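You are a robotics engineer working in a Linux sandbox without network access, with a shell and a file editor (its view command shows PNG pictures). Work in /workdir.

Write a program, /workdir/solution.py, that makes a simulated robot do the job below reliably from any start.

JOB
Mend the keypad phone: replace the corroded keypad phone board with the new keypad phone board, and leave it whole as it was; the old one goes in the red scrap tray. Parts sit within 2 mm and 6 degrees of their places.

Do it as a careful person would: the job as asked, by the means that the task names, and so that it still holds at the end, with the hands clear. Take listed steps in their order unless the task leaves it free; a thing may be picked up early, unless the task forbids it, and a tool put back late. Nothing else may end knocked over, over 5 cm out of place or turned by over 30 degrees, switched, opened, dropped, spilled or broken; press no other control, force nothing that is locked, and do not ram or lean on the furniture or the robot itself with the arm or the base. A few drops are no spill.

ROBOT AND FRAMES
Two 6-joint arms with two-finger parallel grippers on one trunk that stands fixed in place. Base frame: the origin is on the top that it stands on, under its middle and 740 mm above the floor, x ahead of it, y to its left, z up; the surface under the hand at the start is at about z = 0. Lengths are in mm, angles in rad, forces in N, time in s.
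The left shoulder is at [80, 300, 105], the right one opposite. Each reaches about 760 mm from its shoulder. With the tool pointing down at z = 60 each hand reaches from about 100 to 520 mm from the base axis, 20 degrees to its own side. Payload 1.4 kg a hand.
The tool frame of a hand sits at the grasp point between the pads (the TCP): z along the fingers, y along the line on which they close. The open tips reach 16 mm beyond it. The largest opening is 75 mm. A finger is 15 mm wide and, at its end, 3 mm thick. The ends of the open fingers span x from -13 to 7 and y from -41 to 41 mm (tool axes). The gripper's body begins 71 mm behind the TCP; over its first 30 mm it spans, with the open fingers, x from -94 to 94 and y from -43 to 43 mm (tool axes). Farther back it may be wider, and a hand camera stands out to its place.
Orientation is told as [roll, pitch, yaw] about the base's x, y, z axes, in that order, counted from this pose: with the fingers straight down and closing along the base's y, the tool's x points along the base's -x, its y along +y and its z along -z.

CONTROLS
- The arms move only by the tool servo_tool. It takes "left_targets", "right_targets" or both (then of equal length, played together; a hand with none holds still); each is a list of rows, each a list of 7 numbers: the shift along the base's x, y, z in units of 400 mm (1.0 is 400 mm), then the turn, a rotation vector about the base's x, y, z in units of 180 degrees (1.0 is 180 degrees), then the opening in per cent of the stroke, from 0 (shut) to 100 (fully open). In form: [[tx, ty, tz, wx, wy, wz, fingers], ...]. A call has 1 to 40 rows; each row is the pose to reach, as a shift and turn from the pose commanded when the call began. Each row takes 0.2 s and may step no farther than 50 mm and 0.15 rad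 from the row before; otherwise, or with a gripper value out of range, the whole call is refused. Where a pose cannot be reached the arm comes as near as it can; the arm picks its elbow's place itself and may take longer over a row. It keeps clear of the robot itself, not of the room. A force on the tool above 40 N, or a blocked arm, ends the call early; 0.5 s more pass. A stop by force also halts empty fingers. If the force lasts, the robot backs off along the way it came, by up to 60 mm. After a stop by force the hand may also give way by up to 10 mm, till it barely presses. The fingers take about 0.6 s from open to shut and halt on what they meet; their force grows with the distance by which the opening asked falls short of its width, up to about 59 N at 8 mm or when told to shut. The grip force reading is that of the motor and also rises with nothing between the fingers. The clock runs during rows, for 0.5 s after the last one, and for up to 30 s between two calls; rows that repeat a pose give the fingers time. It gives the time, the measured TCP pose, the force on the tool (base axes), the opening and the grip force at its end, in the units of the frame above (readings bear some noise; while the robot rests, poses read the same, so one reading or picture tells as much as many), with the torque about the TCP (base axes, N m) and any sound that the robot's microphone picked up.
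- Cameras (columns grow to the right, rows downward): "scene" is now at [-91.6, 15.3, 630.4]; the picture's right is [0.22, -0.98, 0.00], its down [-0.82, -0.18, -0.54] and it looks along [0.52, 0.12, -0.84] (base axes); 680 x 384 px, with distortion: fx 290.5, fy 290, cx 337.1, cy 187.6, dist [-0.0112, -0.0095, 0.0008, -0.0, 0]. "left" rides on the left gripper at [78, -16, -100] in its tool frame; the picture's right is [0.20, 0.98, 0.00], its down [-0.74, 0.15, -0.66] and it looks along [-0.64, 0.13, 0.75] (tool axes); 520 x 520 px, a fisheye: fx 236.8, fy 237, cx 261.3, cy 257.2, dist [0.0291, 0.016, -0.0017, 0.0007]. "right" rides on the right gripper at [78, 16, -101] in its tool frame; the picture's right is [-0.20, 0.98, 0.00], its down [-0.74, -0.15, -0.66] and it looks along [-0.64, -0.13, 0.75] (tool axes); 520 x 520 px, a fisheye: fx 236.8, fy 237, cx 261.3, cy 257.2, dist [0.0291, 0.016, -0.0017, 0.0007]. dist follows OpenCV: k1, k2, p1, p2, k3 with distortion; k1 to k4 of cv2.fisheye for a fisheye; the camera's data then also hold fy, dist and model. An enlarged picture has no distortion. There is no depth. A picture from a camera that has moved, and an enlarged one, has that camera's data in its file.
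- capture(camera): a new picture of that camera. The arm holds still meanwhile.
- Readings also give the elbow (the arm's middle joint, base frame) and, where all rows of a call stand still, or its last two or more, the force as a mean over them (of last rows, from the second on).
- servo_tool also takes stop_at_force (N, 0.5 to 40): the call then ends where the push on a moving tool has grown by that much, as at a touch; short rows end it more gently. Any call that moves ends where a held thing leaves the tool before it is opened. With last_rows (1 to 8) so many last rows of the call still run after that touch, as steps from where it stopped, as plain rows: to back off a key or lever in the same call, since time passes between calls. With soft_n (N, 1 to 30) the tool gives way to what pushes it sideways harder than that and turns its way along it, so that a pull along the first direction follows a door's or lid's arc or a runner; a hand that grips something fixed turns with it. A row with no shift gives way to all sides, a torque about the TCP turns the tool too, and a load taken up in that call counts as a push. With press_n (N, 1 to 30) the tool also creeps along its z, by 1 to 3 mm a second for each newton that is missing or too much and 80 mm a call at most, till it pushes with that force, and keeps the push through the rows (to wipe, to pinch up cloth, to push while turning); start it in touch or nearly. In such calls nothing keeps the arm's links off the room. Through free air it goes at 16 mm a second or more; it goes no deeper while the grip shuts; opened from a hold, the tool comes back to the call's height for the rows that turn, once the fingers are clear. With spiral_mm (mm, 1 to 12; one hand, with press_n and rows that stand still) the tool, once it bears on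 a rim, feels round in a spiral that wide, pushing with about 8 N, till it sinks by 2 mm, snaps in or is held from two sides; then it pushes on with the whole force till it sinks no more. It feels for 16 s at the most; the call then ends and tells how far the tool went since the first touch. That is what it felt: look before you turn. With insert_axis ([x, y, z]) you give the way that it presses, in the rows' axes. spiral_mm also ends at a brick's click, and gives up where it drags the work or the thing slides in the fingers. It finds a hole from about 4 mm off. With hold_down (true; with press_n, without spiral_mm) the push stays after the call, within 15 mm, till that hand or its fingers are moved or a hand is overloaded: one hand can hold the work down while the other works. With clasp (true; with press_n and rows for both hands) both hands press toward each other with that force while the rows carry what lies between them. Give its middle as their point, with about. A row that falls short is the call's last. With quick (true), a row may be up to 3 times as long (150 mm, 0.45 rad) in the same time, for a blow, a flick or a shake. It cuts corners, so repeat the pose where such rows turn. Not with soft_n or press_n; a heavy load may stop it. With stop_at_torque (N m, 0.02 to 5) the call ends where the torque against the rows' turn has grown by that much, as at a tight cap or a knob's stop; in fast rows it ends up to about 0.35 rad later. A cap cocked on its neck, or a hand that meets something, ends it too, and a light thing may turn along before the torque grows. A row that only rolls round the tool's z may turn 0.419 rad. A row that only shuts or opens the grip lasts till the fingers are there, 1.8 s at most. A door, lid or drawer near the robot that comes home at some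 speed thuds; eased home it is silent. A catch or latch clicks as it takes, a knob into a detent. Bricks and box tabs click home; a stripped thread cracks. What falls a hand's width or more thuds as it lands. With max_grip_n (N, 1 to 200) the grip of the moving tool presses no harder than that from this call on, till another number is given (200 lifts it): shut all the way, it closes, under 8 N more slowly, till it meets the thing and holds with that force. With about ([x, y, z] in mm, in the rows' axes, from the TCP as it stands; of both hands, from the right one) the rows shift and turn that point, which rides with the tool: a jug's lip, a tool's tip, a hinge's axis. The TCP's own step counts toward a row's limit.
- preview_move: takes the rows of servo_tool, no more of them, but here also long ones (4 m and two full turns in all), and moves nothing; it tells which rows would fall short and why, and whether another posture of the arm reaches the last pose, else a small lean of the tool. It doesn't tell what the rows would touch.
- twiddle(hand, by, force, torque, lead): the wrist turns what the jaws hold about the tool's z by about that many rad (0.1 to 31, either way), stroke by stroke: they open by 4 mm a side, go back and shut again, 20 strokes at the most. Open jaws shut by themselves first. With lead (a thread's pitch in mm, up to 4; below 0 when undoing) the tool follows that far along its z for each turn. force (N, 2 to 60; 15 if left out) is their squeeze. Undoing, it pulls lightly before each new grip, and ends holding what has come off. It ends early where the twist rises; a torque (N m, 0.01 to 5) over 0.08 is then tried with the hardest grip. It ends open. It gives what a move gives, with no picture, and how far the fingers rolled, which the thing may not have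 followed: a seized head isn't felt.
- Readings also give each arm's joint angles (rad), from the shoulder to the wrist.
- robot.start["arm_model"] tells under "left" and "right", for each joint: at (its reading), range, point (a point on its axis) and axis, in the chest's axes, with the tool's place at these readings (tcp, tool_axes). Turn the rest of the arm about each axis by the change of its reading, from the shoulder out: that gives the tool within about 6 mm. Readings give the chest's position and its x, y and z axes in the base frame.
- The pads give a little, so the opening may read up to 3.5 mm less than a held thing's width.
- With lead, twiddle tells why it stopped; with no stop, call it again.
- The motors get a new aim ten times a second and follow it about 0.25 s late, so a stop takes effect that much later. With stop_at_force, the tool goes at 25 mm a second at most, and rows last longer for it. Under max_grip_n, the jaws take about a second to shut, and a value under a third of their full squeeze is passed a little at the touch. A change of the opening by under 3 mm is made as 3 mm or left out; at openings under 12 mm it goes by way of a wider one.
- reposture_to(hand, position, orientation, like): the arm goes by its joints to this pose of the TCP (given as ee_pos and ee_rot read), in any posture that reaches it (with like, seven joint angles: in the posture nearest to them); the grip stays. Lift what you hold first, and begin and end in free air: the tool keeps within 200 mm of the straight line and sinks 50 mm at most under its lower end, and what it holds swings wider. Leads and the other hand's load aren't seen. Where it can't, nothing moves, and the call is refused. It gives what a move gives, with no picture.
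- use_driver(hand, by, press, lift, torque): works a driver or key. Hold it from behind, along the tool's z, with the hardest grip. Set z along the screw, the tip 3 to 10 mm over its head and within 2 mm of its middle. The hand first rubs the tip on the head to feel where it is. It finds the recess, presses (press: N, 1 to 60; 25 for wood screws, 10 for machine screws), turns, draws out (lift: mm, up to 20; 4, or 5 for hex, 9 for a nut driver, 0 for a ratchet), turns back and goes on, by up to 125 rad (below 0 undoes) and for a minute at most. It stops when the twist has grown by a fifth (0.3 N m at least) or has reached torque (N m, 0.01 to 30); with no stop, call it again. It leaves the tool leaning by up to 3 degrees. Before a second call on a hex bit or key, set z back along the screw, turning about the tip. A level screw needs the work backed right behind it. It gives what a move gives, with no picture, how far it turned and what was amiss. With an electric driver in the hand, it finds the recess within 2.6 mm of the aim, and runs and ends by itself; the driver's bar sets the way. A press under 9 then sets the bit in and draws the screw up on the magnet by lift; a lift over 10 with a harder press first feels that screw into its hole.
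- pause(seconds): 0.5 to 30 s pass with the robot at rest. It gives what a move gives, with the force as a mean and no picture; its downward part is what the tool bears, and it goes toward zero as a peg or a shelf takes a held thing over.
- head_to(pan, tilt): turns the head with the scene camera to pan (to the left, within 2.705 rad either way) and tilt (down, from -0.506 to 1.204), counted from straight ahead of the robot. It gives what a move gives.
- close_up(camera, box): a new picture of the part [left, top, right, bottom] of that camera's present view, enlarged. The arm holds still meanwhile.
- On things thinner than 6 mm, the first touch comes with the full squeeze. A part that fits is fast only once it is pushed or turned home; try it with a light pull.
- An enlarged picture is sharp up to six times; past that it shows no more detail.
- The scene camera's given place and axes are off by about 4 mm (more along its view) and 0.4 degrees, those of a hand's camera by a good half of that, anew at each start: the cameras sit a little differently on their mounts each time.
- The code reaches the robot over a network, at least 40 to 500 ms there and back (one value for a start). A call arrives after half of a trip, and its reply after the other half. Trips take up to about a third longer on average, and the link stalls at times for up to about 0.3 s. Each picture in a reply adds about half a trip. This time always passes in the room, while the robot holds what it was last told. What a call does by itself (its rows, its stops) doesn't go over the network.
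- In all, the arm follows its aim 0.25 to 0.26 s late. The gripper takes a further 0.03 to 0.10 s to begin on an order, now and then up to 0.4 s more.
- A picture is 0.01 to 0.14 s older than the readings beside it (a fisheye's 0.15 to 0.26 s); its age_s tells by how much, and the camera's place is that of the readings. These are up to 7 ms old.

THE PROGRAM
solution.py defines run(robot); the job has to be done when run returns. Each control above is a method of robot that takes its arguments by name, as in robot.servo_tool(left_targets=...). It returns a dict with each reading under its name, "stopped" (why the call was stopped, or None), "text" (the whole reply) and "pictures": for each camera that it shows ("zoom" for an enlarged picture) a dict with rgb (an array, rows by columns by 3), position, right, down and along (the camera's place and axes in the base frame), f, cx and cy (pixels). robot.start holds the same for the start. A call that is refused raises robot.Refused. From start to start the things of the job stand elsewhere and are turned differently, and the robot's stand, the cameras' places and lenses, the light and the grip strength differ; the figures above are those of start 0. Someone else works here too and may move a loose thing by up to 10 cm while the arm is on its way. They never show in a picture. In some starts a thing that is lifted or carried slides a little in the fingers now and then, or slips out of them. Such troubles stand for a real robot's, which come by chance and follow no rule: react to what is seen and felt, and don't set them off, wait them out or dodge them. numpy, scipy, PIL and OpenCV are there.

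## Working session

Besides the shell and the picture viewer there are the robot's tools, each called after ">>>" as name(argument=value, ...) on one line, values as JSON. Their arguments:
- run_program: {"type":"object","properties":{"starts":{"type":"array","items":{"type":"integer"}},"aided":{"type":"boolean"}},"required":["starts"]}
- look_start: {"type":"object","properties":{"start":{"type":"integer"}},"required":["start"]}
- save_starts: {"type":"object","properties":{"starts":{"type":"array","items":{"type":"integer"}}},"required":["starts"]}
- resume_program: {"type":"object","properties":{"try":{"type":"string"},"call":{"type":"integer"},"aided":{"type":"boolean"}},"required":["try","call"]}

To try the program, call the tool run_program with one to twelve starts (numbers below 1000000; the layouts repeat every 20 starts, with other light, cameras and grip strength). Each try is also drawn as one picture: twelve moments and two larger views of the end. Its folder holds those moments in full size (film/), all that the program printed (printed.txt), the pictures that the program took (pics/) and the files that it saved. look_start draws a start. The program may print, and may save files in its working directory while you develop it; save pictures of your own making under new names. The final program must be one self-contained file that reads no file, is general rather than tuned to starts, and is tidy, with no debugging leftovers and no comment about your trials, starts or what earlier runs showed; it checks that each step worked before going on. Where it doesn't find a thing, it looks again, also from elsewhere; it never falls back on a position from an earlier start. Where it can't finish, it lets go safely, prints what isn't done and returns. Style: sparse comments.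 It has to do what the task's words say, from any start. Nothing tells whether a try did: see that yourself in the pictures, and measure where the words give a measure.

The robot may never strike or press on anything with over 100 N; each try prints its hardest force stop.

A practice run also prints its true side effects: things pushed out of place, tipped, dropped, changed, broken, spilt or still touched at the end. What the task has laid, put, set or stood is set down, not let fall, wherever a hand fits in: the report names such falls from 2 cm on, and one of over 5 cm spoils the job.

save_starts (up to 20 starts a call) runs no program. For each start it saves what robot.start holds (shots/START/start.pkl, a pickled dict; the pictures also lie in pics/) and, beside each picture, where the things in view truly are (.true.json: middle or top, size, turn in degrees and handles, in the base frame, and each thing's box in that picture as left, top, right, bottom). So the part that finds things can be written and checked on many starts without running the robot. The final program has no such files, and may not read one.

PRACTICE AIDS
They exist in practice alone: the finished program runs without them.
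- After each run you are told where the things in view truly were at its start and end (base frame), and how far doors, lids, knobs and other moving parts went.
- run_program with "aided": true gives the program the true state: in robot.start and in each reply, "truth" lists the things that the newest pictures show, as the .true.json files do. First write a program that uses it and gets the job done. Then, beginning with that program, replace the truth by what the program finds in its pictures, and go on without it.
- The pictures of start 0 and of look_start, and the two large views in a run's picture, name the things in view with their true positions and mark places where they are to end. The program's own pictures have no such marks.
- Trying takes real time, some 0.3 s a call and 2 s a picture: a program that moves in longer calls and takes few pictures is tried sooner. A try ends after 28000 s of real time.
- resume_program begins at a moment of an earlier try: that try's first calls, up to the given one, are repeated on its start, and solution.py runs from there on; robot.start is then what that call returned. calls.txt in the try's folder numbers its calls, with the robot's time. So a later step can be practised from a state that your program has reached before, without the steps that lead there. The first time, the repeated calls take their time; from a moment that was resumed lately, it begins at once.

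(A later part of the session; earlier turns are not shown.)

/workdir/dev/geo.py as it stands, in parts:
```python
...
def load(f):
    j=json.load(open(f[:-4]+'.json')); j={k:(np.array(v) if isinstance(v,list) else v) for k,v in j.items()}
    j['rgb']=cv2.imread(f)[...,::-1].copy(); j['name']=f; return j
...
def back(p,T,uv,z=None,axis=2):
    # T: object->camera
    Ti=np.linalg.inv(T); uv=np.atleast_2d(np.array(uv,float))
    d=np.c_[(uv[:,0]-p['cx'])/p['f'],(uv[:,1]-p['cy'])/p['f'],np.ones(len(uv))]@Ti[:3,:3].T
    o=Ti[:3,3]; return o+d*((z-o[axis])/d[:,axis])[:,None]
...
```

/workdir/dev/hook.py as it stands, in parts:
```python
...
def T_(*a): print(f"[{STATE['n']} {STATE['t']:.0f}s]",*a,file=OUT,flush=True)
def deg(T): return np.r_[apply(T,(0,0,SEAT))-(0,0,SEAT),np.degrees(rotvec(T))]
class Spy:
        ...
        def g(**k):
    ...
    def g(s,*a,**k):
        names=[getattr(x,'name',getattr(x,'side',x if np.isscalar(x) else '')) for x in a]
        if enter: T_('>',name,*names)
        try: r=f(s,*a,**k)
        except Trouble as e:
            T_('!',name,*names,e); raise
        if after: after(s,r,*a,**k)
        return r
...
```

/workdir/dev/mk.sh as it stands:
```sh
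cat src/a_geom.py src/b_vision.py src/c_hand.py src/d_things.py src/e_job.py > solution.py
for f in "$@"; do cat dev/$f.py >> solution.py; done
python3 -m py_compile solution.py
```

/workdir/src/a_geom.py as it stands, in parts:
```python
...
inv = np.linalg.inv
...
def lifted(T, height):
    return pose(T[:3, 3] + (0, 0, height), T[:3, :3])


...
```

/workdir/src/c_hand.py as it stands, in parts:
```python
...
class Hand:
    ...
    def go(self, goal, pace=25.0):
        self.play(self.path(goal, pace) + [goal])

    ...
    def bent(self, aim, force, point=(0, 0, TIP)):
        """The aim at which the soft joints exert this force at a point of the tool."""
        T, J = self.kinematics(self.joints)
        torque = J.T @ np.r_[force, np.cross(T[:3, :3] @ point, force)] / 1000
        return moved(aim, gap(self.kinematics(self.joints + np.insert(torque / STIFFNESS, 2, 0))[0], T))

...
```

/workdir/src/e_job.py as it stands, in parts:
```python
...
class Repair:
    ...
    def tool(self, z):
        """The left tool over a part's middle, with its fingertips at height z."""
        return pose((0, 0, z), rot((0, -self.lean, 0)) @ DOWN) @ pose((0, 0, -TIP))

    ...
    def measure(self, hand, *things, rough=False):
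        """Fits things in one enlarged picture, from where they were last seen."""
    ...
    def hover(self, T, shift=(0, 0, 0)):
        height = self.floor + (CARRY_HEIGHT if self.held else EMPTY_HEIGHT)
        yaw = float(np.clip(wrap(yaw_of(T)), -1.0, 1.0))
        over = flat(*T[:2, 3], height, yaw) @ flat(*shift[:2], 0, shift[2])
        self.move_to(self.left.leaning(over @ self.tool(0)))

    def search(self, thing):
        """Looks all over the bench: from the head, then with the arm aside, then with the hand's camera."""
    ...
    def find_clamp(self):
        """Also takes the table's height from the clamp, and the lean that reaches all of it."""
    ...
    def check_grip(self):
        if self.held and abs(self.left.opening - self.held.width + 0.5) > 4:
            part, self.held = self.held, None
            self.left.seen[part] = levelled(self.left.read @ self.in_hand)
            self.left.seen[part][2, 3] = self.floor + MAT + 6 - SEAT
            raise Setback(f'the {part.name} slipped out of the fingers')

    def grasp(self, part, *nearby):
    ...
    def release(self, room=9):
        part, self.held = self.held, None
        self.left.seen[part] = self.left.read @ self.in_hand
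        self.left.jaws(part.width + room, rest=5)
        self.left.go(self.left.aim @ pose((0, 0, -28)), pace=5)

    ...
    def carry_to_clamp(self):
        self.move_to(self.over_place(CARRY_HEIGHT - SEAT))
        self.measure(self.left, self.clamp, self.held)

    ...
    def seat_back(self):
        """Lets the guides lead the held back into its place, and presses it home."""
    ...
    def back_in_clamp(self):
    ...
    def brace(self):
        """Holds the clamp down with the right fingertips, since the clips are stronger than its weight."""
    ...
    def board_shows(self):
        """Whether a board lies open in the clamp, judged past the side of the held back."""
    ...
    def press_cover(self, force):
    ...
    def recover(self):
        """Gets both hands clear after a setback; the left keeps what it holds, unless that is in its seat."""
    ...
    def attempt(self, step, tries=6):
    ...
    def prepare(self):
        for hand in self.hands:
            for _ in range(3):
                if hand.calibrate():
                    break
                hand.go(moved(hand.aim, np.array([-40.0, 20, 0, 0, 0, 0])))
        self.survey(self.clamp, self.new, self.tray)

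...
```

```bash
cd /workdir && cut -c1-190 runs/032_start114/trace.txt | awk -F'[][ ]' '($2>=50 && $2<=100)' | head -70; echo ....; cut -c1-190 runs/032_start114/trace.txt | awk -F'[][ ]' '($2>=422 && $2<=445)'; echo; cut -c1-200 runs/032_start7/trace.txt | tail -42 | head -30
```

```text
[50 110s]   tug B 12.0 2.0 [  2.    1.  -10.8] [-0.13  0.07  0.  ]
[51 112s]   tug B 13.0 2.2 [ -0.5   0.4 -13. ] [-0.09 -0.05  0.05]
[52 113s]   tug B 14.0 2.2 [ -0.8  -0.1 -12.9] [-0.1   0.01  0.01]
[53 114s]   tug B 15.0 2.5 [  1.9  -0.2 -12.2] [-0.13  0.06  0.03]
[54 115s]   tug B 16.0 2.9 [ -0.3  -0.2 -14.5] [-0.12 -0.01 -0.02]
[55 116s]   tug B 17.0 2.7 [ -2.9   0.6 -15.4] [-0.09  0.04  0.01]
[56 117s]   tug B 18.0 3.0 [ -5.8   3.  -16.9] [-0.05  0.   -0.02]
[57 118s]   tug B 19.0 3.4 [ -1.2   0.2 -17. ] [-0.02 -0.01  0.  ]
[58 119s]   tug B 20.0 3.6 [ -0.4   0.  -17.2] [-0.02  0.04 -0.02]
[59 120s]   tug B 21.0 4.0 [  1.3  -0.4 -16.9] [-0.02  0.05 -0.03]
[60 121s]   tug B 22.0 4.3 [  1.4  -1.3 -17.9] [ 0.02  0.01 -0.03]
[61 123s] STOPPED stopped in row 6 (left hand): the held thing left the tool; the commanded pose is now the measured one
[61 123s] HEARD snap, pop
[61 123s] > recover
[62 124s] > unbrace
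[65 132s]   travel r [ 299. -404.  140.] miss [1.  4.3 9.6] [3.  1.2 0.4] calls 1
[65 132s] > close_phone
[65 132s] > fetch back of the phone
[65 132s] ! measure left back of the phone the back of the phone slipped out of the fingers
[65 132s] ! fetch back of the phone the back of the phone slipped out of the fingers
[65 132s] ! close_phone the back of the phone slipped out of the fingers
[65 132s] > recover
[67 135s] > unbrace
[67 135s] > close_phone
[68 135s]   m l ['phone', 'back '] 0.89/578 0.57/122 1.00/214 tip [-0.02 -0.14 68.48] [-0.6 -4.6 -0. ]  rel [-0.43 -0.19  1.57 -0.34 -0.39 -0.3 ]  f [-1.3  0.6 -0.7] op 56.2
[68 135s] > press_cover 30
[71 145s] HEARD snap
[72 148s] pressed 30 2 [-2.7  1.9 -0.1]
[73 150s]   raise (22,) [ 0.9   0.81 -0.98] [-1.1  0.1 -0.7]
[75 151s]   m l ['phone', 'back '] 0.94/572 1.00/213 tip [-0.02 -0.19 54.11] [-0.1 -3.8  0.3]  rel [-0.55 -0.15  0.41 -0.61 -0.54 -0.37]  f [0.9 0.6 0.9] op 60.3
[75 151s] > press_cover 33
[79 163s] pressed 33 2 [-1.6  0.8  0.2]
[80 164s]   raise (22,) [ 1.72 -0.13  1.02] [-0.7  0.4 -0.4]
[82 166s]   m l ['phone', 'back '] 0.94/574 1.00/214 tip [-0.87  1.03 53.4 ] [-0.  -4.   0.1]  rel [-0.58 -0.12  0.39 -0.41 -0.58 -0.36]  f [-0.1  0.5 -0.8] op 60.1
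[82 166s] > brace
[83 171s]   travel l [340. 399. 109.] miss [-0.2  1.3  1.1] [ 0.  -0.1 -0.1] calls 1
[84 176s]   travel r [360.  14.  92.] miss [1.  9.4 8.9] [ 2.8 -1.   0.8] calls 1
[85 176s]   glance right phone clamp True [387.94  72.88  12.19] -10 [0.64, 0.7, 0.74, 0.75, 0.97, 1.06, 0.81, 0.59, 0.43]
[86 176s]   m r ['phone'] 0.96/661 tip [-21.27 -55.63  77.57] [ 40.9  -7.9 -16.1]   f [ 0.9 -0.5  0.3] op 74.9
[89 186s]   m r ['phone'] 0.97/522 tip [-25.07 -41.86  43.82] [ 44.3  -6.8 -16.4]   f [-0.2 -0.7 -0.5] op 0.0
[91 190s]   m r ['phone'] 0.98/517 tip [-25.01 -32.95  23.5 ] [ 44.5  -6.9 -16.3]   f [ 0.7  0.  -0.1] op 0.0
[93 198s]   bear [-25.31 -33.8   15.29] [-0.65 -1.38 12.02]
[94 202s]   travel l [395.  70.  89.] miss [ 0.1 -1.  -3.5] [ 0.6 -0.1 -0.2] calls 1
[95 202s]   m l ['phone', 'back '] 0.80/537 0.80/537 0.98/210 tip [ 0.51 -0.2  71.33] [ 0.1 -3.4  0.2]  rel [-0.42 -0.08  0.3  -0.19 -0.55 -0.34]  f [-0.9  1.6 -0.2] op 60.1
[95 202s] > grasp back of the phone phone clamp
[97 208s]   m l ['back ', 'phone'] 1.00/214 0.91/533 tip [ 0.49  0.28 47.87] [ 0.3 -4.1  0.1]  rel [ 0.65  0.14 -0.39  0.47  0.57  0.37]  f [-0.8  0.5 -0.1] op 56.2
[100 216s]   m l ['back ', 'phone'] 1.00/214 0.92/543 tip [-0.43 -1.13 37.37] [ 0.4 -3.8  0.2]  rel [ 0.75  0.16 -0.39  0.62  0.52  0.37]  f [-0.7  0.1  0.3] op 56.2
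....
[422 876s]   tug B 13.0 1.7 [ -2.2   0.7 -12.4] [-0.    0.03  0.02]
[423 877s]   tug B 14.0 2.0 [  1.1   0.5 -12.7] [-0.01  0.03  0.  ]
[424 878s]   tug B 15.0 2.3 [ -2.    0.9 -13.7] [-0.05  0.01  0.  ]
[425 879s]   tug B 16.0 2.8 [  3.7  -0.4 -15.7] [ 0.01 -0.03 -0.  ]
[426 880s]   tug B 17.0 2.7 [  1.6  -0.  -14.4] [ 0.04  0.05 -0.01]
[427 882s]   tug B 18.0 2.8 [ -0.4   0.6 -16.5] [ 0.02  0.02 -0.04]
[428 882s]   tug B 19.0 2.9 [  2.3  -0.2 -16.8] [0.07 0.09 0.01]
[429 884s] STOPPED stopped in row 2 (left hand): the held thing left the tool; the commanded pose is now the measured one
[429 884s] HEARD pop
[429 884s] > recover
[430 885s] > unbrace
[433 894s]   travel r [ 294. -404.  137.] miss [ 5.6  4.3 13.2] [3.1 0.2 0.5] calls 1
[433 894s] > close_phone
[433 894s] > fetch back of the phone
[433 894s] ! measure left back of the phone the back of the phone slipped out of the fingers
[433 894s] ! fetch back of the phone the back of the phone slipped out of the fingers
[433 894s] ! close_phone the back of the phone slipped out of the fingers
[433 894s] > recover
[435 896s] > unbrace
[435 896s] > close_phone
[436 896s]   m l ['phone', 'back '] 0.74/502 0.74/502 0.60/128 0.93/198 tip [ 6.91 -6.65 76.31] [-3.5 -9.7 -0. ]  rel [  4.61  -3.79  13.83 -15.62  -6.61  -1.54]  f [ 0.9  0.4 -0.1] op 56.2
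[436 896s] > fetch back of the phone
[436 896s] > find back of the phone
[437 904s]   travel l [403.  64.  87.] miss [-1.2 -4.1 -2.3] [ 0.   0.6 -0.5] calls 1
[438 904s]   glance left back of the phone True [398.7   65.72  16.52] -10 [0.71, 0.76, 0.8, 0.84, 0.86, 0.8, 0.72, 0.65, 0.58]
[439 904s]   m l ['back '] 0.96/206 0.85/181 tip [  9.07 -10.42  53.03] [16.3  2.9 -1. ]   f [-1.5  1.6 -0.3] op 56.2
[439 904s] > grasp back of the phone
[442 915s]   m l ['back '] 0.96/205 tip [-0.05 -0.42 47.05] [ 1.2 -3.   0.3]   f [-2.4  1.2 -1.3] op 56.2
[444 918s]   m l ['back '] 1.00/214 tip [-0.43  0.07 37.18] [-0.4 -4.6  0. ]   f [ 0.2  0.3 -0.1] op 56.2

[520 1070s] > fetch back of the phone
[520 1070s] > find back of the phone
[521 1074s]   travel l [374. 148.  86.] miss [ 0.5 -1.   0.2] [0.5 0.3 0.4] calls 1
[522 1074s]   glance left back of the phone True [369.4  148.38  12.27] -40 [0.56, 0.64, 0.72, 0.82, 0.86, 0.86, 0.8, 0.72, 0.65]
[523 1074s]   m l ['back '] 0.97/208 0.83/178 tip [ 4.79 -0.4  64.1 ] [ 1.3  0.7 -0.5]   f [-1.   2.1 -0.1] op 56.6
[523 1074s] > grasp back of the phone
[526 1085s]   m l ['back '] 1.00/213 tip [ 0.34 -0.68 46.71] [-0.3 -4.2  0. ]   f [-0.2  0.4 -0.7] op 56.6
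[528 1090s]   m l ['back '] 1.00/214 tip [ 0.12 -0.17 37.03] [ 0.  -4.1 -0. ]   f [-0.5  0.9 -0.9] op 56.6
[530 1094s]   m l ['back '] 1.00/214 tip [ 0.63 -0.22 24.66] [-0.2 -3.9 -0.1]   f [-0.6 -0.1  1.5] op 56.6
[533 1103s]   m l ['back '] 1.00/214 tip [-0.06  0.37 24.03] [-0. -4. -0.]   f [ 1.1 -0.7  0.4] op 56.6
[535 1108s]   raise (16,) [ 1.22 -0.61  5.51] [ 0.2  0.2 -0.9]
[536 1108s]   m l ['back '] 1.00/152 tip [ 0.13 -0.02 24.05] [ 0.  -4.1 -0.5]   inhand [-0.13  0.02 -0.05 -0.04  0.07  0.51] f [ 0.2  0.2 -0.9] op 46.6
[536 1108s] > find phone clamp
[537 1111s]   travel l [414. 202.  65.] miss [2.3 1.5 0.7] [0.2 0.2 0.3] calls 1
[538 1111s]   glance left phone clamp True [367.66 153.26   0.69] -45 [0.64, 0.75, 0.93, 0.96, 0.83, 0.6, 0.44, 0.35, 0.29]
[539 1111s]   m l ['phone'] 0.97/501 tip [ 1.95 65.19 49.75] [ 0.8 -3.3 -0.4]   f [-0.8  0.7 -1.2] op 46.6
[539 1111s]   lean 4 floor 0.5
[539 1111s] > carry_to_clamp
[540 1116s]   travel l [368. 157.  66.] miss [ 1.1 -1.1  2.7] [-0.3 -0.4 -0. ] calls 1
[541 1116s]   m l ['phone', 'back '] 0.95/143 1.00/425 tip [-3.03  2.04 49.14] [ 0.2 -3.6 -0.3]  rel [-3.36  2.02 25.23 -0.26  0.51  0.28]  inhand [-0.32 -0.02  0.09 -0.44  0.09  0.53] f [1.7 0.5 0. ]
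[541 1116s] > seat_back
[541 1116s] > line_up 19 1.5
[543 1121s]   m l ['phone', 'back '] 0.96/146 1.00/433 tip [ 0.26 -0.69 41.97] [ 0.4 -4.  -0.6]  rel [-0.92 -0.82 18.43 -0.12 -0.39 -0.29]  inhand [-1.18 -0.15  0.47 -0.57 -0.37  0.33] f [-0.1 -0.1 -1
[543 1121s] > line_up 12.5 1.0
[545 1126s]   m l ['phone', 'back '] 0.95/143 1.00/442 tip [ 1.66 -0.58 36.65] [ 0.5 -3.8 -0.3]  rel [ 0.47 -0.72 13.13 -0.09 -0.16  0.  ]  inhand [-1.18 -0.16  0.48 -0.55 -0.38  0.32] f [-0.4  0.5 -1
[547 1135s]   m l ['phone', 'back '] 0.99/150 1.00/470 tip [ 0.01 -0.03 25.42] [ 0.6 -3.7 -0.4]  rel [-0.8  -0.14  1.9  -0.35 -1.95 -0.06]  inhand [-0.8  -0.13  0.47 -0.92 -2.28  0.28] f [-0.1  0.8  8
[548 1138s] HEARD snap, snap
[549 1141s] pressed 28 1 [-1.4  1.2 -1.3]
[549 1141s] > release
[551 1145s] > press_cover 30
```

```bash
cd /workdir && cat > dev/x4.py <<'EOF'

class X(Repair):
    def tug(self,kind):
        hand=self.left; start,level=hand.aim,hand.read[2,3]; axes=hand.seen[self.clamp][:3,:3]; o=[]
        px,py,fx,fy=dict(G=(20,0,.3,0),g=(-20,0,-.3,0),H=(0,12,0,.3),h=(0,-12,0,-.3),C=(30,0,0,0))[kind]
        for f in np.arange(4,27,1.0):
            r=STATE['last']; F=axes.T@np.array(r['left_wrist_force']); M=axes.T@np.array(r['left_moment']); z=hand.read[2,3]
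            hand.go(hand.bent(start,axes@(fx*f,fy*f,f),(-px,py,13))); self.check_grip()
            h=STATE['last'].get('heard')
            T_('  tug',kind,f,(hand.read[2,3]-level).round(1),(axes.T@hand.force).round(1),(axes.T@np.array(STATE['last']['left_moment'])).round(2))
            if h: o.append(f"{f:.0f}{''.join(w.strip()[0] for w in str(h).split(','))}")
            if hand.read[2,3]>level+9: break
        j=inv(hand.seen[self.clamp])@hand.read@self.in_hand
        hand.go(lifted(start,34),pace=6)
        return f"{kind} {' '.join(o)} F{F.round().astype(int).tolist()} M{(100*M).round().astype(int).tolist()} j{deg(j).round().astype(int).tolist()}".replace(', ',',')
    def run(self):
        L=self.left; self.prepare(); self.find_clamp(); self.lean+=math.radians(4); self.back_in_clamp(); self.brace()
        self.hover(L.seen[self.clamp])
        for kind in 'GgHhCGgHhG':
            try:
                self.measure(L,self.clamp,self.back); self.grasp(self.back,self.clamp)
                s=self.tug(kind); print(s,end=' '); self.board_shows(); print('%.1f'%deg(self.tool(self.back.bite)@self.in_hand)[4],end=' ')
                self.carry_to_clamp(); L.snaps=0; self.seat_back(); self.release(); self.press_cover(30); print('sn',L.snaps)
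            except Setback as e:
                print(e)
                with suppress(Setback): self.recover()
                self.attempt(self.close_phone); self.brace(); self.hover(L.seen[self.clamp])
def _run(robot): X(robot).run()
EOF
sh dev/mk.sh hook x4
```

```text
(no output)
```

>>> run_program(starts=[114,7,10,4], aided=true)

```text
start 114: the program ran to its end; ended at 1636 s after 749 calls; force stops 0; side effects: keypad base is still touched; picture: runs/033_start114/film.png
truly, at the start (base frame, mm): phone clamp middle [395.0, 73.0, 18.0], turned -100.0 degrees; new keypad phone board middle [331.0, 315.0, 15.0], turned -89.0 degrees; blue front shell middle [395.0, 73.0, 22.0], turned -100.0 degrees; black middle frame middle [395.0, 73.0, 26.0], turned -100.0 degrees; blue battery cover middle [395.0, 73.0, 31.0], turned -100.0 degrees; red scrap tray inside top [335.0, -125.0, 8.0], turned -89.0 degrees; water damage lesson board middle [352.0, 145.0, 7.0], turned -89.0 degrees; red scrap tray middle [335.0, -125.0, 14.0], turned -89.0 degrees; leaflet middle [635.0, 150.0, 133.0], turned -90.0 degrees
truly, at the end (base frame, mm): phone clamp middle [394.0, 75.0, 17.0], turned -99.0 degrees; new keypad phone board middle [331.0, 315.0, 15.0], turned -89.0 degrees; blue front shell middle [394.0, 75.0, 22.0], turned -99.0 degrees; black middle frame middle [394.0, 75.0, 26.0], turned -99.0 degrees; blue battery cover middle [394.0, 75.0, 31.0], turned -99.0 degrees; corroded keypad phone board middle [394.0, 75.0, 24.0], turned -99.0 degrees; red scrap tray inside top [335.0, -125.0, 8.0], turned -89.0 degrees; water damage lesson board middle [352.0, 145.0, 7.0], turned -89.0 degrees; red scrap tray middle [335.0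, -125.0, 14.0], turned -89.0 degrees; leaflet middle [635.0, 150.0, 133.0], turned -90.0 degrees
G 17p F[-4,0,-16] M[-1,22,5] j[47,-16,53,-5,-14,0] F -0.3 sn 1
g 17pp F[4,0,-15] M[3,-15,-3] j[-31,2,29,-2,5,0] F 0.0 sn 1
H 20p F[2,-5,-16] M[-21,6,14] j[1,27,48,3,-5,1] F -3.6 sn 1
h 15p F[-2,4,-14] M[17,-1,0] j[11,-33,47,-8,-6,-1] F -0.1 sn 1
C 14p 19p F[-6,3,-18] M[-2,9,4] j[20,-11,53,-4,-9,0] F 0.0 the back has not gone between the guides
G 15p 18p F[-7,1,-17] M[-2,25,5] j[56,-14,60,-5,-17,1] F 0.2 sn 2
g 18p F[4,-1,-16] M[5,-20,-2] j[-41,2,42,-2,5,-1] F 0.2 sn 1
H 20p F[-1,-5,-17] M[-11,7,18] j[-2,29,47,4,-4,1] F -0.0 sn 1
h 16p F[-1,5,-13] M[21,-30,2] j[10,-34,47,-9,-6,-1] F 0.1 the back has not gone between the guides
G 16p 18p F[-4,0,-14] M[-3,27,-4] j[49,-16,51,-5,-14,1] F 0.1 sn 2

start 7: the program ran to its end; ended at 1060 s after 507 calls; force stops 0; side effects: keypad base is still touched; picture: runs/033_start7/film.png
truly, at the start (base frame, mm): phone clamp middle [367.0, 154.0, 18.0], turned -132.0 degrees; new keypad phone board middle [329.0, 299.0, 15.0], turned -89.0 degrees; blue front shell middle [367.0, 154.0, 22.0], turned -132.0 degrees; black middle frame middle [367.0, 154.0, 26.0], turned -132.0 degrees; blue battery cover middle [367.0, 154.0, 31.0], turned -132.0 degrees; red scrap tray inside top [337.0, -141.0, 8.0], turned -89.0 degrees; red scrap tray middle [337.0, -141.0, 14.0], turned -89.0 degrees; water damage lesson board middle [352.0, 130.0, 7.0], turned -89.0 degrees; leaflet middle [635.0, 150.0, 133.0], turned -90.0 degrees
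truly, at the end (base frame, mm): phone clamp middle [368.0, 156.0, 17.0], turned -131.0 degrees; new keypad phone board middle [329.0, 300.0, 15.0], turned -89.0 degrees; blue front shell middle [368.0, 156.0, 22.0], turned -131.0 degrees; black middle frame middle [368.0, 156.0, 26.0], turned -131.0 degrees; blue battery cover middle [367.0, 156.0, 31.0], turned -131.0 degrees; red scrap tray inside top [338.0, -140.0, 8.0], turned -89.0 degrees; water damage lesson board middle [353.0, 130.0, 7.0], turned -89.0 degrees; leaflet middle [635.0, 150.0, 133.0], turned -90.0 degrees; red scrap tray middle [338.0, -140.0, 14.0], turned -89.0 degrees
G 17p F[-5,-1,-15] M[2,21,2] j[52,11,38,2,-13,-1] S 0.2 sn 1
g 20p F[6,1,-16] M[-4,-23,9] j[-46,-5,36,0,7,1] F -0.4 sn 1
H 20p F[-3,-6,-19] M[-14,-8,2] j[15,38,49,9,-7,2] F 0.2 sn 1
h 15p F[0,4,-12] M[18,11,0] j[0,-19,23,-5,-3,0] F 0.1 sn 1
C 18p F[-1,0,-15] M[7,12,0] j[21,6,38,1,-8,0] F 0.3 sn 1
G 18p F[-5,0,-15] M[10,12,-3] j[50,11,41,3,-13,-1] F 0.4 sn 2
g 20pp F[5,0,-17] M[-2,-23,5] j[-47,-5,36,0,7,0] F -0.0 sn 2
H 20pp F[2,-5,-16] M[-21,5,9] j[8,32,37,8,-5,1] F 0.2 sn 1
h 15p F[1,5,-12] M[20,10,-2] j[-3,-18,17,-4,-1,0] F 0.1 sn 1
G 16p F[-3,0,-14] M[8,23,-2] j[45,11,35,3,-12,0] F 0.3 sn 1

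start 10: the program ran to its end; ended at 1004 s after 524 calls; force stops 0; side effects: keypad base is still touched; picture: runs/033_start10/film.png
truly, at the start (base frame, mm): phone clamp middle [352.0, 86.0, 18.0], turned -79.0 degrees; new keypad phone board middle [325.0, 341.0, 15.0], turned -89.0 degrees; blue front shell middle [352.0, 86.0, 22.0], turned -79.0 degrees; black middle frame middle [352.0, 86.0, 26.0], turned -79.0 degrees; blue battery cover middle [352.0, 86.0, 31.0], turned -79.0 degrees; red scrap tray inside top [333.0, -98.0, 8.0], turned -89.0 degrees; water damage lesson board middle [348.0, 172.0, 7.0], turned -89.0 degrees; red scrap tray middle [333.0, -98.0, 14.0], turned -89.0 degrees; leaflet middle [635.0, 200.0, 133.0], turned -90.0 degrees
truly, at the end (base frame, mm): phone clamp middle [352.0, 88.0, 17.0], turned -79.0 degrees; new keypad phone board middle [325.0, 342.0, 15.0], turned -89.0 degrees; blue front shell middle [352.0, 88.0, 22.0], turned -79.0 degrees; black middle frame middle [352.0, 88.0, 26.0], turned -79.0 degrees; blue battery cover middle [352.0, 88.0, 31.0], turned -79.0 degrees; red scrap tray inside top [333.0, -98.0, 8.0], turned -89.0 degrees; water damage lesson board middle [348.0, 172.0, 7.0], turned -89.0 degrees; red scrap tray middle [333.0, -98.0, 14.0], turned -89.0 degrees; leaflet middle [635.0, 200.0, 133.0], turned -90.0 degrees
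G 17p F[-3,0,-15] M[-1,25,4] j[41,-19,35,-6,-9,1] S 0.4 sn 1
g 15p 16p F[6,-1,-13] M[9,-8,-5] j[-32,1,28,-1,5,-1] S -0.2 sn 2
H 20p F[0,-5,-18] M[-14,8,10] j[-7,28,37,3,-1,0] F -0.4 sn 1
h 15pp F[-2,4,-14] M[15,-1,5] j[7,-30,37,-10,-4,-1] F 0.0 sn 1
C 17p F[5,-4,-13] M[1,33,-1] j[14,-13,38,-5,-6,0] F -0.3 sn 1
G 12p 20p F[-5,0,-18] M[10,28,-3] j[45,-22,49,-7,-12,1] F 0.6 sn 2
g 9p 18p F[5,-1,-16] M[17,-14,-3] j[-34,-1,34,-2,6,-1] S -0.6 sn 2
H 13p 21pp F[0,-6,-17] M[-16,10,10] j[-8,28,37,3,-1,0] F 0.2 sn 2
h 17p 18p F[1,4,-16] M[28,7,-5] j[6,-33,41,-9,-3,-1] F -0.5 sn 2
G 16p F[-4,1,-15] M[5,32,2] j[37,-17,42,-7,-10,1] F -0.0 sn 1

start 4: the program ran to its end; ended at 948 s after 510 calls; force stops 0; side effects: keypad base is still touched; picture: runs/033_start4/film.png
truly, at the start (base frame, mm): phone clamp middle [331.0, 88.0, 18.0], turned -55.0 degrees; new keypad phone board middle [340.0, 300.0, 15.0], turned -90.0 degrees; blue front shell middle [331.0, 88.0, 22.0], turned -55.0 degrees; black middle frame middle [331.0, 88.0, 26.0], turned -55.0 degrees; blue battery cover middle [331.0, 88.0, 31.0], turned -55.0 degrees; red scrap tray inside top [343.0, -140.0, 8.0], turned -90.0 degrees; water damage lesson board middle [361.0, 130.0, 7.0], turned -90.0 degrees; red scrap tray middle [343.0, -140.0, 14.0], turned -90.0 degrees; leaflet middle [642.0, 174.0, 133.0], turned -90.0 degrees
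truly, at the end (base frame, mm): phone clamp middle [331.0, 90.0, 17.0], turned -54.0 degrees; new keypad phone board middle [340.0, 301.0, 15.0], turned -90.0 degrees; blue front shell middle [331.0, 90.0, 22.0], turned -54.0 degrees; black middle frame middle [331.0, 90.0, 26.0], turned -54.0 degrees; blue battery cover middle [331.0, 90.0, 31.0], turned -54.0 degrees; red scrap tray inside top [343.0, -139.0, 8.0], turned -90.0 degrees; water damage lesson board middle [362.0, 131.0, 7.0], turned -90.0 degrees; red scrap tray middle [343.0, -139.0, 14.0], turned -90.0 degrees; leaflet middle [642.0, 174.0, 133.0], turned -90.0 degrees
G 14p F[-3,0,-12] M[-1,21,0] j[4,-2,11,0,-1,0] S 0.1 sn 1
g 9p F[2,-1,-7] M[14,-21,1] j[-5,-3,9,-1,1,0] F 0.5 sn 1
H 21p F[1,-6,-17] M[-36,3,10] j[-12,29,32,4,2,0] F 0.1 sn 1
h 17p F[1,5,-14] M[2,6,1] j[1,-19,19,-5,0,0] F -0.5 sn 1
C 15p F[0,0,-13] M[11,26,5] j[6,-17,30,-5,-2,0] F -0.1 sn 1
G 17p F[-3,0,-14] M[0,30,3] j[27,-22,28,-5,-6,1] F 0.3 sn 2
g 12p 17p F[5,-1,-13] M[-1,-16,1] j[-31,-15,37,-6,7,-2] F -0.4 sn 2
H 20p F[0,-6,-15] M[-23,4,1] j[-9,24,24,4,2,0] F -0.4 sn 1
h 6p 20p F[0,8,-16] M[5,-7,-4] j[3,-40,44,-10,-1,-1] F 0.1 sn 2
G 16p F[-3,0,-13] M[0,30,9] j[24,-19,29,-6,-5,1] F -0.3 sn 1
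```

```bash
cd /workdir && grep -h "  lean" runs/03[01]*/trace.txt | awk '{print $4}' | sort -n | uniq -c; python3 - <<'EOF'
import pickle,glob,numpy as np,json,re
s=pickle.load(open(sorted(glob.glob('shots/*/start.pkl'))[0],'rb'))
print(s['arm_model']['left']['range'])
for f in sorted(glob.glob('shots/*/pics/*scene*.true.json'))[:1]:
    print(open(f).read()[:2500])
# did anything move between survey and glance?
for f in sorted(glob.glob('runs/0[23][0189]_*/trace.txt')):
    t=open(f).read()
    m=re.search(r"\('new board', array\(\[\s*([-\d.]+),\s*([-\d.]+)",t); g=re.search(r"glance left new board True \[\s*([-\d.]+)\s+([-\d.]+)",t)
    sp=re.findall(r"spot \[\s*([-\d.]+)\s+([-\d.]+)",t); gb=re.findall(r"glance left back of the phone True \[\s*([-\d.]+)\s+([-\d.]+)",t)
    d=lambda a,b: round(float(np.hypot(float(a[0])-float(b[0]),float(a[1])-float(b[1]))))
    print(f[5:17], d(m.groups(),g.groups()) if m and g else None, d(sp[-1],gb[-1]) if sp and gb else None, end=' | ')
EOF
```

```text
     48 0
      3 4
[[-2.58309, 3.01942], [-1.53589, 2.05949], [0.0, 0.0], [0.03491, 3.05433], [-1.53589, 1.53589], [0.03491, 3.10669], [-2.05949, 2.05949]]
{"time_s": 0.0, "things": [{"name": "phone clamp", "centre": [302.0, 92.0, 18.0], "size": [100.0, 150.0, 27.0], "yaw": -109.0, "tilt": 0, "foot_top_z": [4.0, 31.0], "box": [309, 157, 371, 217]}, {"name": "new keypad phone board", "centre": [332.0, 281.0, 15.0], "size": [43.0, 100.0, 4.0], "yaw": -89.0, "tilt": 0, "foot_top_z": [13.0, 17.0], "box": [259, 147, 287, 179]}, {"name": "blue front shell", "centre": [302.0, 92.0, 22.0], "size": [47.0, 108.0, 7.0], "yaw": -109.0, "tilt": 0, "foot_top_z": [18.0, 25.0]}, {"name": "black middle frame", "centre": [302.0, 92.0, 26.0], "size": [47.0, 108.0, 7.0], "yaw": -109.0, "tilt": 0, "foot_top_z":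 [22.0, 30.0], "box": [321, 171, 359, 202]}, {"name": "blue battery cover", "centre": [302.0, 92.0, 31.0], "size": [47.0, 108.0, 4.0], "yaw": -109.0, "tilt": 0, "foot_top_z": [30.0, 33.0], "box": [321, 162, 359, 201]}, {"name": "red scrap tray inside", "top": [338.0, -159.0, 8.0], "size": [80.0, 130.0], "yaw": -89.0}, {"name": "red scrap tray", "centre": [338.0, -159.0, 14.0], "size": [90.0, 140.0, 20.0], "yaw": -89.0, "tilt": 0, "foot_top_z": [4.0, 24.0], "box": [421, 165, 461, 219]}, {"name": "water damage lesson board", "centre": [354.0, 111.0, 7.0], "size": [900.0, 330.0, 13.0], "yaw": -89.0, "tilt": 0, "foot_top_z": [0.0, 13.0], "box": [152, 108, 520, 262]}, {"name": "leaflet", "centre": [640.0, 186.0, 133.0], "size": [420.0, 193.0, 265.0], "yaw": -89.0, "tilt": 0, "foot_top_z": [0.0, 265.0], "box": [259, -9, 420, 127]}]}
028_start12/ 4 3 | 028_start15/ None None | 028_start4/t None None | 028_start7/t 3 1 | 029_start0/t 10 4 | 029_start1/t 6 None | 029_start15/ 7 4 | 029_start2/t 12 2 | 029_start3/t 14 None | 029_start4/t 14 9 | 030_start1/t 6 3 | 030_start10/ 9 2 | 030_start11/ 8 3 | 030_start3/t 14 3 | 030_start5/t 9 3 | 030_start6/t 14 2 | 030_start8/t 13 0 | 030_start9/t 7 6 | 031_start107 12 3 | 031_start112 11 3 | 031_start113 8 2 | 031_start114 None None | 031_start116 24 8 | 031_start117 5 1 | 031_start118 11 4 | 031_start119 13 2 | 
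```

```bash
cd /workdir && cut -c1-200 runs/030_start3/trace.txt | sed -n '/> fit_new_board/,/> close_phone/p' | head -70; echo; cut -c1-200 runs/033_start114/trace.txt | grep -B14 -A3 "! seat_back" | grep -v tug | head -60
```

```text
[93 212s] > fit_new_board
[93 212s] > fetch new board
[93 212s] > find new board
[94 217s]   travel l [321. 258.  88.] miss [-1.8  1.3  0.5] [ 0.5  0.3 -0.4] calls 1
[95 217s]   glance left new board True [319.51 255.42  -3.78] 0 [0.62, 0.68, 0.8, 0.89, 0.92, 0.89, 0.86, 0.81, 0.75]
[96 217s]   m l ['new b'] 0.87/268 0.87/268 0.68/210 tip [ 0.99 -2.3  80.9 ] [ 2.2  0.1 -2. ]   f [ 0.7 -0.6  0.4] op 50.4
[96 217s] > grasp new board
[99 231s]   m l ['new b'] 0.96/297 tip [ 0.71 -0.11 37.61] [-0.8  0.1  0.2]   f [-0.2  0.5 -1.1] op 50.4
[103 243s]   m l ['new b'] 0.97/299 tip [ 0.44 -0.04 27.63] [ 0.  -0.1 -0.1]   f [-2.3  0.2 -0.4] op 50.4
[107 255s]   m l ['new b'] 0.99/304 tip [ 0.57 -0.31 19.77] [-0.1  0.1 -0. ]   f [-0.6 -0.2 -0.6] op 50.4
[109 260s]   m l ['new b'] 0.99/304 tip [ 0.1   0.19 21.1 ] [ 0.  -0.1 -0.1]   f [-0.7  0.5 -0.4] op 50.4
[111 266s]   raise (16,) [0.84 0.26 3.61] [ 0.5  0.5 -0.5]
[112 266s]   m l ['new b'] 0.98/250 tip [ 0.1  -0.11 21.05] [-0.2 -0.1 -0.1]   inhand [-0.09  0.11 -0.45  0.2   0.11  0.08] f [ 0.5  0.5 -0.5] op 42.4
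[112 266s] > find phone clamp
[113 269s]   travel l [386. 115.  68.] miss [-1.1 -0.1 -0. ] [0.3 0.4 0. ] calls 1
[114 269s]   glance left phone clamp True [406.78  47.47   5.02] 20 [0.64, 0.78, 1.01, 1.05, 0.91, 0.6, 0.45, 0.35, 0.32]
[115 269s]   m l ['phone'] 0.89/494 0.89/495 tip [ 1.85 68.6  50.94] [ 1.8 -1.   0.2]   f [-1.   1.1 -0.7] op 42.4
[115 269s]   lean 0 floor 4.3
[115 269s] > carry_to_clamp
[116 277s]   travel l [409.  52.  69.] miss [-1.3 -1.3 -0.6] [-0.   0.8 -0.2] calls 1
[117 277s]   m l ['phone', 'new b'] 0.83/211 0.82/210 0.93/433 tip [ 2.38  0.54 49.94] [-0.1 -0.9  0. ]  rel [ 1.71  0.33 29.87 -0.2  -0.13  0.36]  inhand [-0.64 -0.22  0.54 -0.1   0.75  0.35] f [-1.1
[117 277s] > line_up 14 1.5
[119 282s]   m l ['phone', 'new b'] 0.80/206 0.80/205 0.91/439 tip [ 0.39 -0.98 34.39] [ 0.2 -1.  -0.5]  rel [ 0.02 -1.   13.84  0.62 -0.58 -0.12]  inhand [-0.34 -0.02  0.06  0.45  0.38  0.36] f [ 0.2
[119 282s] > line_up 6 0.9
[121 288s]   m l ['phone', 'new b'] 0.91/232 0.91/484 tip [-0.85  0.08 26.42] [-0.5 -0.4 -0.5]  rel [-0.91  0.22  5.33 -0.72 -0.54 -0.42]  inhand [-0.06  0.13 -0.49 -0.21 -0.18  0.09] f [-0.6  0.1 -0.
[125 300s]   m l ['phone', 'new b'] 0.89/228 0.89/228 0.92/478 tip [ 0.02 -1.08 26.77] [ 0.2  0.  -0.2]  rel [-0.12 -0.97  5.91  0.05 -0.01 -0.15]  inhand [-0.14  0.11 -0.26 -0.13 -0.01  0.04] f [-1.3
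[128 309s]   m l ['phone', 'new b'] 0.92/236 0.90/475 0.90/474 tip [ 1.15  0.38 26.97] [ 0.1  0.2 -0.1]  rel [ 1.11  0.51  5.9  -0.03 -0.04 -0.02]  inhand [-0.05  0.12 -0.47 -0.1  -0.19  0.06] f [-0.6
[131 319s]   m l ['phone', 'new b'] 0.90/230 0.90/230 0.92/483 tip [-0.03 -0.38 26.52] [ 0.2  0.2 -0. ]  rel [-0.09 -0.24  5.44  0.07  0.07  0.05]  inhand [-0.06  0.15 -0.48 -0.1  -0.18  0.09] f [-1.4
[131 319s] > work_onto_pins
[133 326s]   m l ['phone', 'new b'] 0.81/208 0.75/193 0.92/484 tip [ 0.57 -0.37 21.21] [-0.1 -0.  -0.1]  rel [ 0.49 -0.26  0.12 -0.71 -0.16 -0.03]  inhand [-0.09  0.11 -0.49 -0.61 -0.15  0.05] f [-2.2
[133 326s] > release
[136 331s]   m l ['phone', 'new b'] 0.89/549 0.89/550 0.79/244 0.80/247 tip [ 0.36 -0.18 46.33] [ 0.1  0.2 -0.1]  rel [-2.24 -1.42  6.9   0.17  5.4  -0.09]  f [ 0.5  1.4 -0.9] op 52.4
[136 331s] ! fit_new_board the new board is not on its pins
[136 331s] > recover
[138 339s] > unbrace
[138 339s] > fit_new_board
[138 339s] > fetch new board
[138 339s] > find new board
[139 340s]   travel l [403.  48.  86.] miss [ 0.5 -1.4  3.2] [-0.2 -0.4 -0.1] calls 1
[140 340s]   glance left new board True [408.18  47.68  -1.42] 20 [0.87, 0.96, 0.93, 0.89, 0.81, 0.76, 0.7, 0.65, 0.59]
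[141 340s]   m l ['new b'] 0.90/278 0.67/207 tip [-5.02 -1.09 67.58] [ 1.4 -1.9  0.1]   f [-0.2 -0.4 -0.6] op 56.4
[141 340s] > grasp new board
[143 348s]   m l ['new b'] 0.97/299 tip [-0.4  -1.84 38.16] [-0.  -0.  -0.1]   f [ 2.8 -1.5  0.2] op 52.4
[145 353s]   m l ['new b'] 0.98/301 tip [-0.64 -0.41 27.85] [ 0.  -0.1 -0.3]   f [ 0.5 -0.2 -1. ] op 52.4
[151 372s]   m l ['new b'] 0.97/300 tip [ 0.82  0.6  19.81] [ 0.2 -0.   0.2]   f [-0.4  0.7 -0.6] op 52.4
[155 384s]   m l ['new b'] 0.96/296 tip [-0.78 -0.2  21.12] [-0.1  0.2  0.1]   f [-1.9  0.4 -1.1] op 52.4
[157 390s]   raise (16,) [ 0.32 -1.1   4.33] [ 0.3  0.5 -0.3]
[158 390s]   m l ['new b'] 0.98/250 tip [-0.82 -0.14 21.2 ] [-0.4  0.4  0.1]   inhand [ 0.82  0.13 -0.59  0.43 -0.36 -0.13] f [ 0.3  0.5 -0.3] op 42.4
[158 390s] > find phone clamp
[159 393s]   travel l [383. 112.  67.] miss [0.7 2.2 2.6] [-0.  -0.4 -0.2] calls 1
[160 393s]   glance left phone clamp True [409.78  48.67   3.54] 20 [0.6, 0.68, 0.85, 0.95, 0.92, 0.69, 0.5, 0.38, 0.33]
[161 393s]   m l ['phone'] 0.89/471 0.89/471 tip [-3.73 65.85 48.94] [ 2.6 -0.3  0.1]   f [ 1.6 -1.5 -0.7] op 42.4
[161 393s]   lean 0 floor 4.6
[161 393s] > carry_to_clamp
[162 401s]   travel l [409.  54.  70.] miss [-0.5 -1.6 -0.9] [-0.2  0.4  0.2] calls 1
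[163 401s]   m l ['phone', 'new b'] 0.84/215 0.84/213 0.89/416 0.88/415 tip [ 3.14  2.11 50.27] [-0.2 -0.2  0.2]  rel [ 3.81  2.23 29.14 -0.64 -0.52  0.01]  inhand [ 0.68  0.11 -0.52 -0.45 -0.33 -0.18
[163 401s] > line_up 14 1.5
[165 407s]   m l ['phone', 'new b'] 0.87/223 0.87/223 0.90/456 tip [-1.55 -0.54 35.23] [0.4 0.1 0.2]  rel [-0.79 -0.37 14.09  0.37 -0.29  0.07]  inhand [ 0.76  0.17 -0.54 -0.05 -0.41 -0.1 ] f [ 3.1 -2
[165 407s] > line_up 6 0.9
[169 420s]   m l ['phone', 'new b'] 0.89/229 0.89/229 0.90/474 0.90/474 tip [-0.39 -0.67 27.24] [ 0.1  0.3 -0. ]  rel [ 0.42 -0.55  6.08 -0.01  0.01 -0.14]  inhand [ 0.8   0.13 -0.56 -0.1  -0.29 -0.11
[169 420s] > work_onto_pins
[171 428s]   m l ['phone', 'new b'] 0.79/204 0.79/204 0.92/485 tip [-0.6   0.19 20.88] [-0.2  0.1  0.4]  rel [-0.1   0.26  0.1  -1.07  0.2   0.25]  inhand [ 0.5   0.06 -0.19 -0.83  0.11 -0.12] f [-1. 
[171 428s] > release
[174 435s]   m l ['phone', 'new b'] 0.88/511 0.88/511 0.80/246 0.80/246 tip [-0.92  0.53 44.35] [0.  0.3 0.3]  rel [-0.07  0.27 -0.12 -1.4   0.27  0.25]  f [-0.9  0.3 -1. ] op 52.4
[174 435s] > close_phone

[289 604s]   travel l [399. 116.  66.] miss [ 1.7 -0.7  2.9] [-0.4 -0.5 -0.1] calls 1
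[290 604s]   m l ['phone', 'back '] 0.98/150 0.94/427 tip [-3.13 44.92 49.23] [-0.1 -3.2  0.1]  rel [-3.33 44.86 25.1  -0.44  0.78 -0.16]  inhand [-0.17 -0.06 -0.13 -0.36  0.01 -0.24] f [ 0.2 -0.9 -1.
[291 604s] shows True
[291 604s] > carry_to_clamp
[292 606s]   travel l [393.  70.  67.] miss [1.3 1.1 2.7] [ 0.4 -0.3  0.3] calls 1
[293 606s]   m l ['phone', 'back '] 0.99/150 0.84/360 0.84/359 tip [ 0.31 -0.26 49.26] [ 0.1 -4.   0.1]  rel [ 1.14 -0.08 24.56  0.62  0.47 -0.  ]  inhand [ 0.84  0.17 -0.69  0.49  0.44 -0.07] f [-1.2
[293 606s] > seat_back
[293 606s] > line_up 19 1.5
[295 612s]   m l ['phone', 'back '] 1.00/151 0.87/368 tip [-1.96 -0.18 43.49] [-0.5 -4.2  0.1]  rel [-1.21 -0.02 18.76 -0.25  0.39  0.04]  inhand [ 0.75  0.18 -0.72  0.28  0.59 -0.03] f [-0.1  1.1 -0.
[295 612s] > line_up 12.5 1.0
[297 616s]   m l ['phone', 'back '] 0.98/149 0.90/392 tip [-0.72 -0.64 36.7 ] [-0.3 -4.7 -0. ]  rel [-0.91 -0.6  12.43 -0.34 -0.55 -0.18]  inhand [-0.21  0.05 -0.27 -0.09  0.16 -0.15] f [-0.4  0.9 -0.
[299 621s]   m l ['phone', 'back '] 0.99/150 0.91/392 tip [-0.03 -1.11 36.73] [ 0.  -4.1 -0.1]  rel [-0.23 -1.07 12.46 -0.08  0.09 -0.24]  inhand [-0.2   0.04 -0.26 -0.09  0.15 -0.15] f [-0.8  0.2  0.
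[301 625s]   m l ['phone', 'back '] 0.99/150 0.90/387 tip [ 0.72  0.21 37.49] [ 0.  -4.1  0.4]  rel [ 0.54  0.19 13.25 -0.2   0.    0.17]  inhand [-0.19 -0.02 -0.24 -0.21  0.15 -0.21] f [-0.9 -0.2 -1.
[303 634s]   m l ['phone', 'back '] 0.99/150 0.93/427 tip [ 3.87 -0.44 29.82] [-0.1 -5.6  0. ]  rel [ 5.22 -0.25  4.93  0.04 -4.31  0.02]  inhand [ 1.28  0.19 -0.93  0.19 -2.71 -0.01] f [-0.9  0.9  7.
[303 634s] ! seat_back the back has not gone between the guides
[303 634s] > recover
[304 637s] > release
[305 638s] HEARD snap
--
[598 1278s]   travel l [400. 118.  65.] miss [ 0.2 -1.8  2.2] [-0.2 -0.3 -0.2] calls 1
[599 1278s]   m l ['phone', 'back '] 0.97/148 0.94/433 tip [-1.45 46.1  48.08] [-0.  -3.8  0.2]  rel [-1.69 46.07 24.19 -0.11  0.27 -0.01]  inhand [-0.23 -0.03  0.12 -0.07  0.08 -0.25] f [ 1.2 -1.3 -1
[600 1278s] shows True
[600 1278s] > carry_to_clamp
[601 1280s]   travel l [394.  73.  69.] miss [-0.  -0.5 -0.6] [ 0.4 -0.2  0.2] calls 1
[602 1280s]   m l ['phone', 'back '] 0.99/152 0.84/364 0.84/364 tip [ 1.29  1.67 51.22] [-0.2 -3.9  0.1]  rel [ 1.07  1.67 27.29 -0.35  0.12 -0.14]  inhand [-0.22  0.01  0.07 -0.13  0.05 -0.27] f [-0.
[602 1280s] > seat_back
[602 1280s] > line_up 19 1.5
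[604 1286s]   m l ['phone', 'back '] 0.99/150 0.88/375 tip [ 0.91 -0.32 42.9 ] [ 0.3 -4.2  0.5]  rel [ 0.67 -0.29 18.94  0.2  -0.08  0.24]  inhand [-0.25  0.02  0.04 -0.09  0.17 -0.23] f [-0.3 -0.3  0
[604 1286s] > line_up 12.5 1.0
[607 1294s]   m l ['phone', 'back '] 0.99/149 0.91/397 tip [ 0.48 -0.12 36.8 ] [ 0.  -4.2  0.1]  rel [ 1.03 -0.05 11.54  0.05 -3.81 -0.11]  inhand [ 0.54  0.07 -1.26  0.01 -3.62 -0.23] f [-0.8  0.3 -0
[609 1298s]   m l ['phone', 'back '] 0.99/153 0.88/391 tip [ 0.11 -0.24 38.58] [-0.1 -0.5  0.2]  rel [ 0.46 -0.17 13.28 -0.03 -0.13 -0.06]  inhand [ 0.54  0.07 -1.28  0.04 -3.63 -0.22] f [ 0.6 -0.8 -0
[611 1307s]   m l ['phone', 'back '] 0.97/149 0.94/426 tip [ 2.85 -0.48 31.31] [-0.3 -1.6  0. ]  rel [ 3.91 -0.36  5.69  0.17 -3.76 -0.14]  inhand [ 1.2   0.14 -1.57  0.42 -6.19 -0.17] f [0.1 0.2 7.9]
[611 1307s] ! seat_back the back has not gone between the guides
[611 1307s] > recover
[612 1309s] > release
[616 1315s] > unbrace
```

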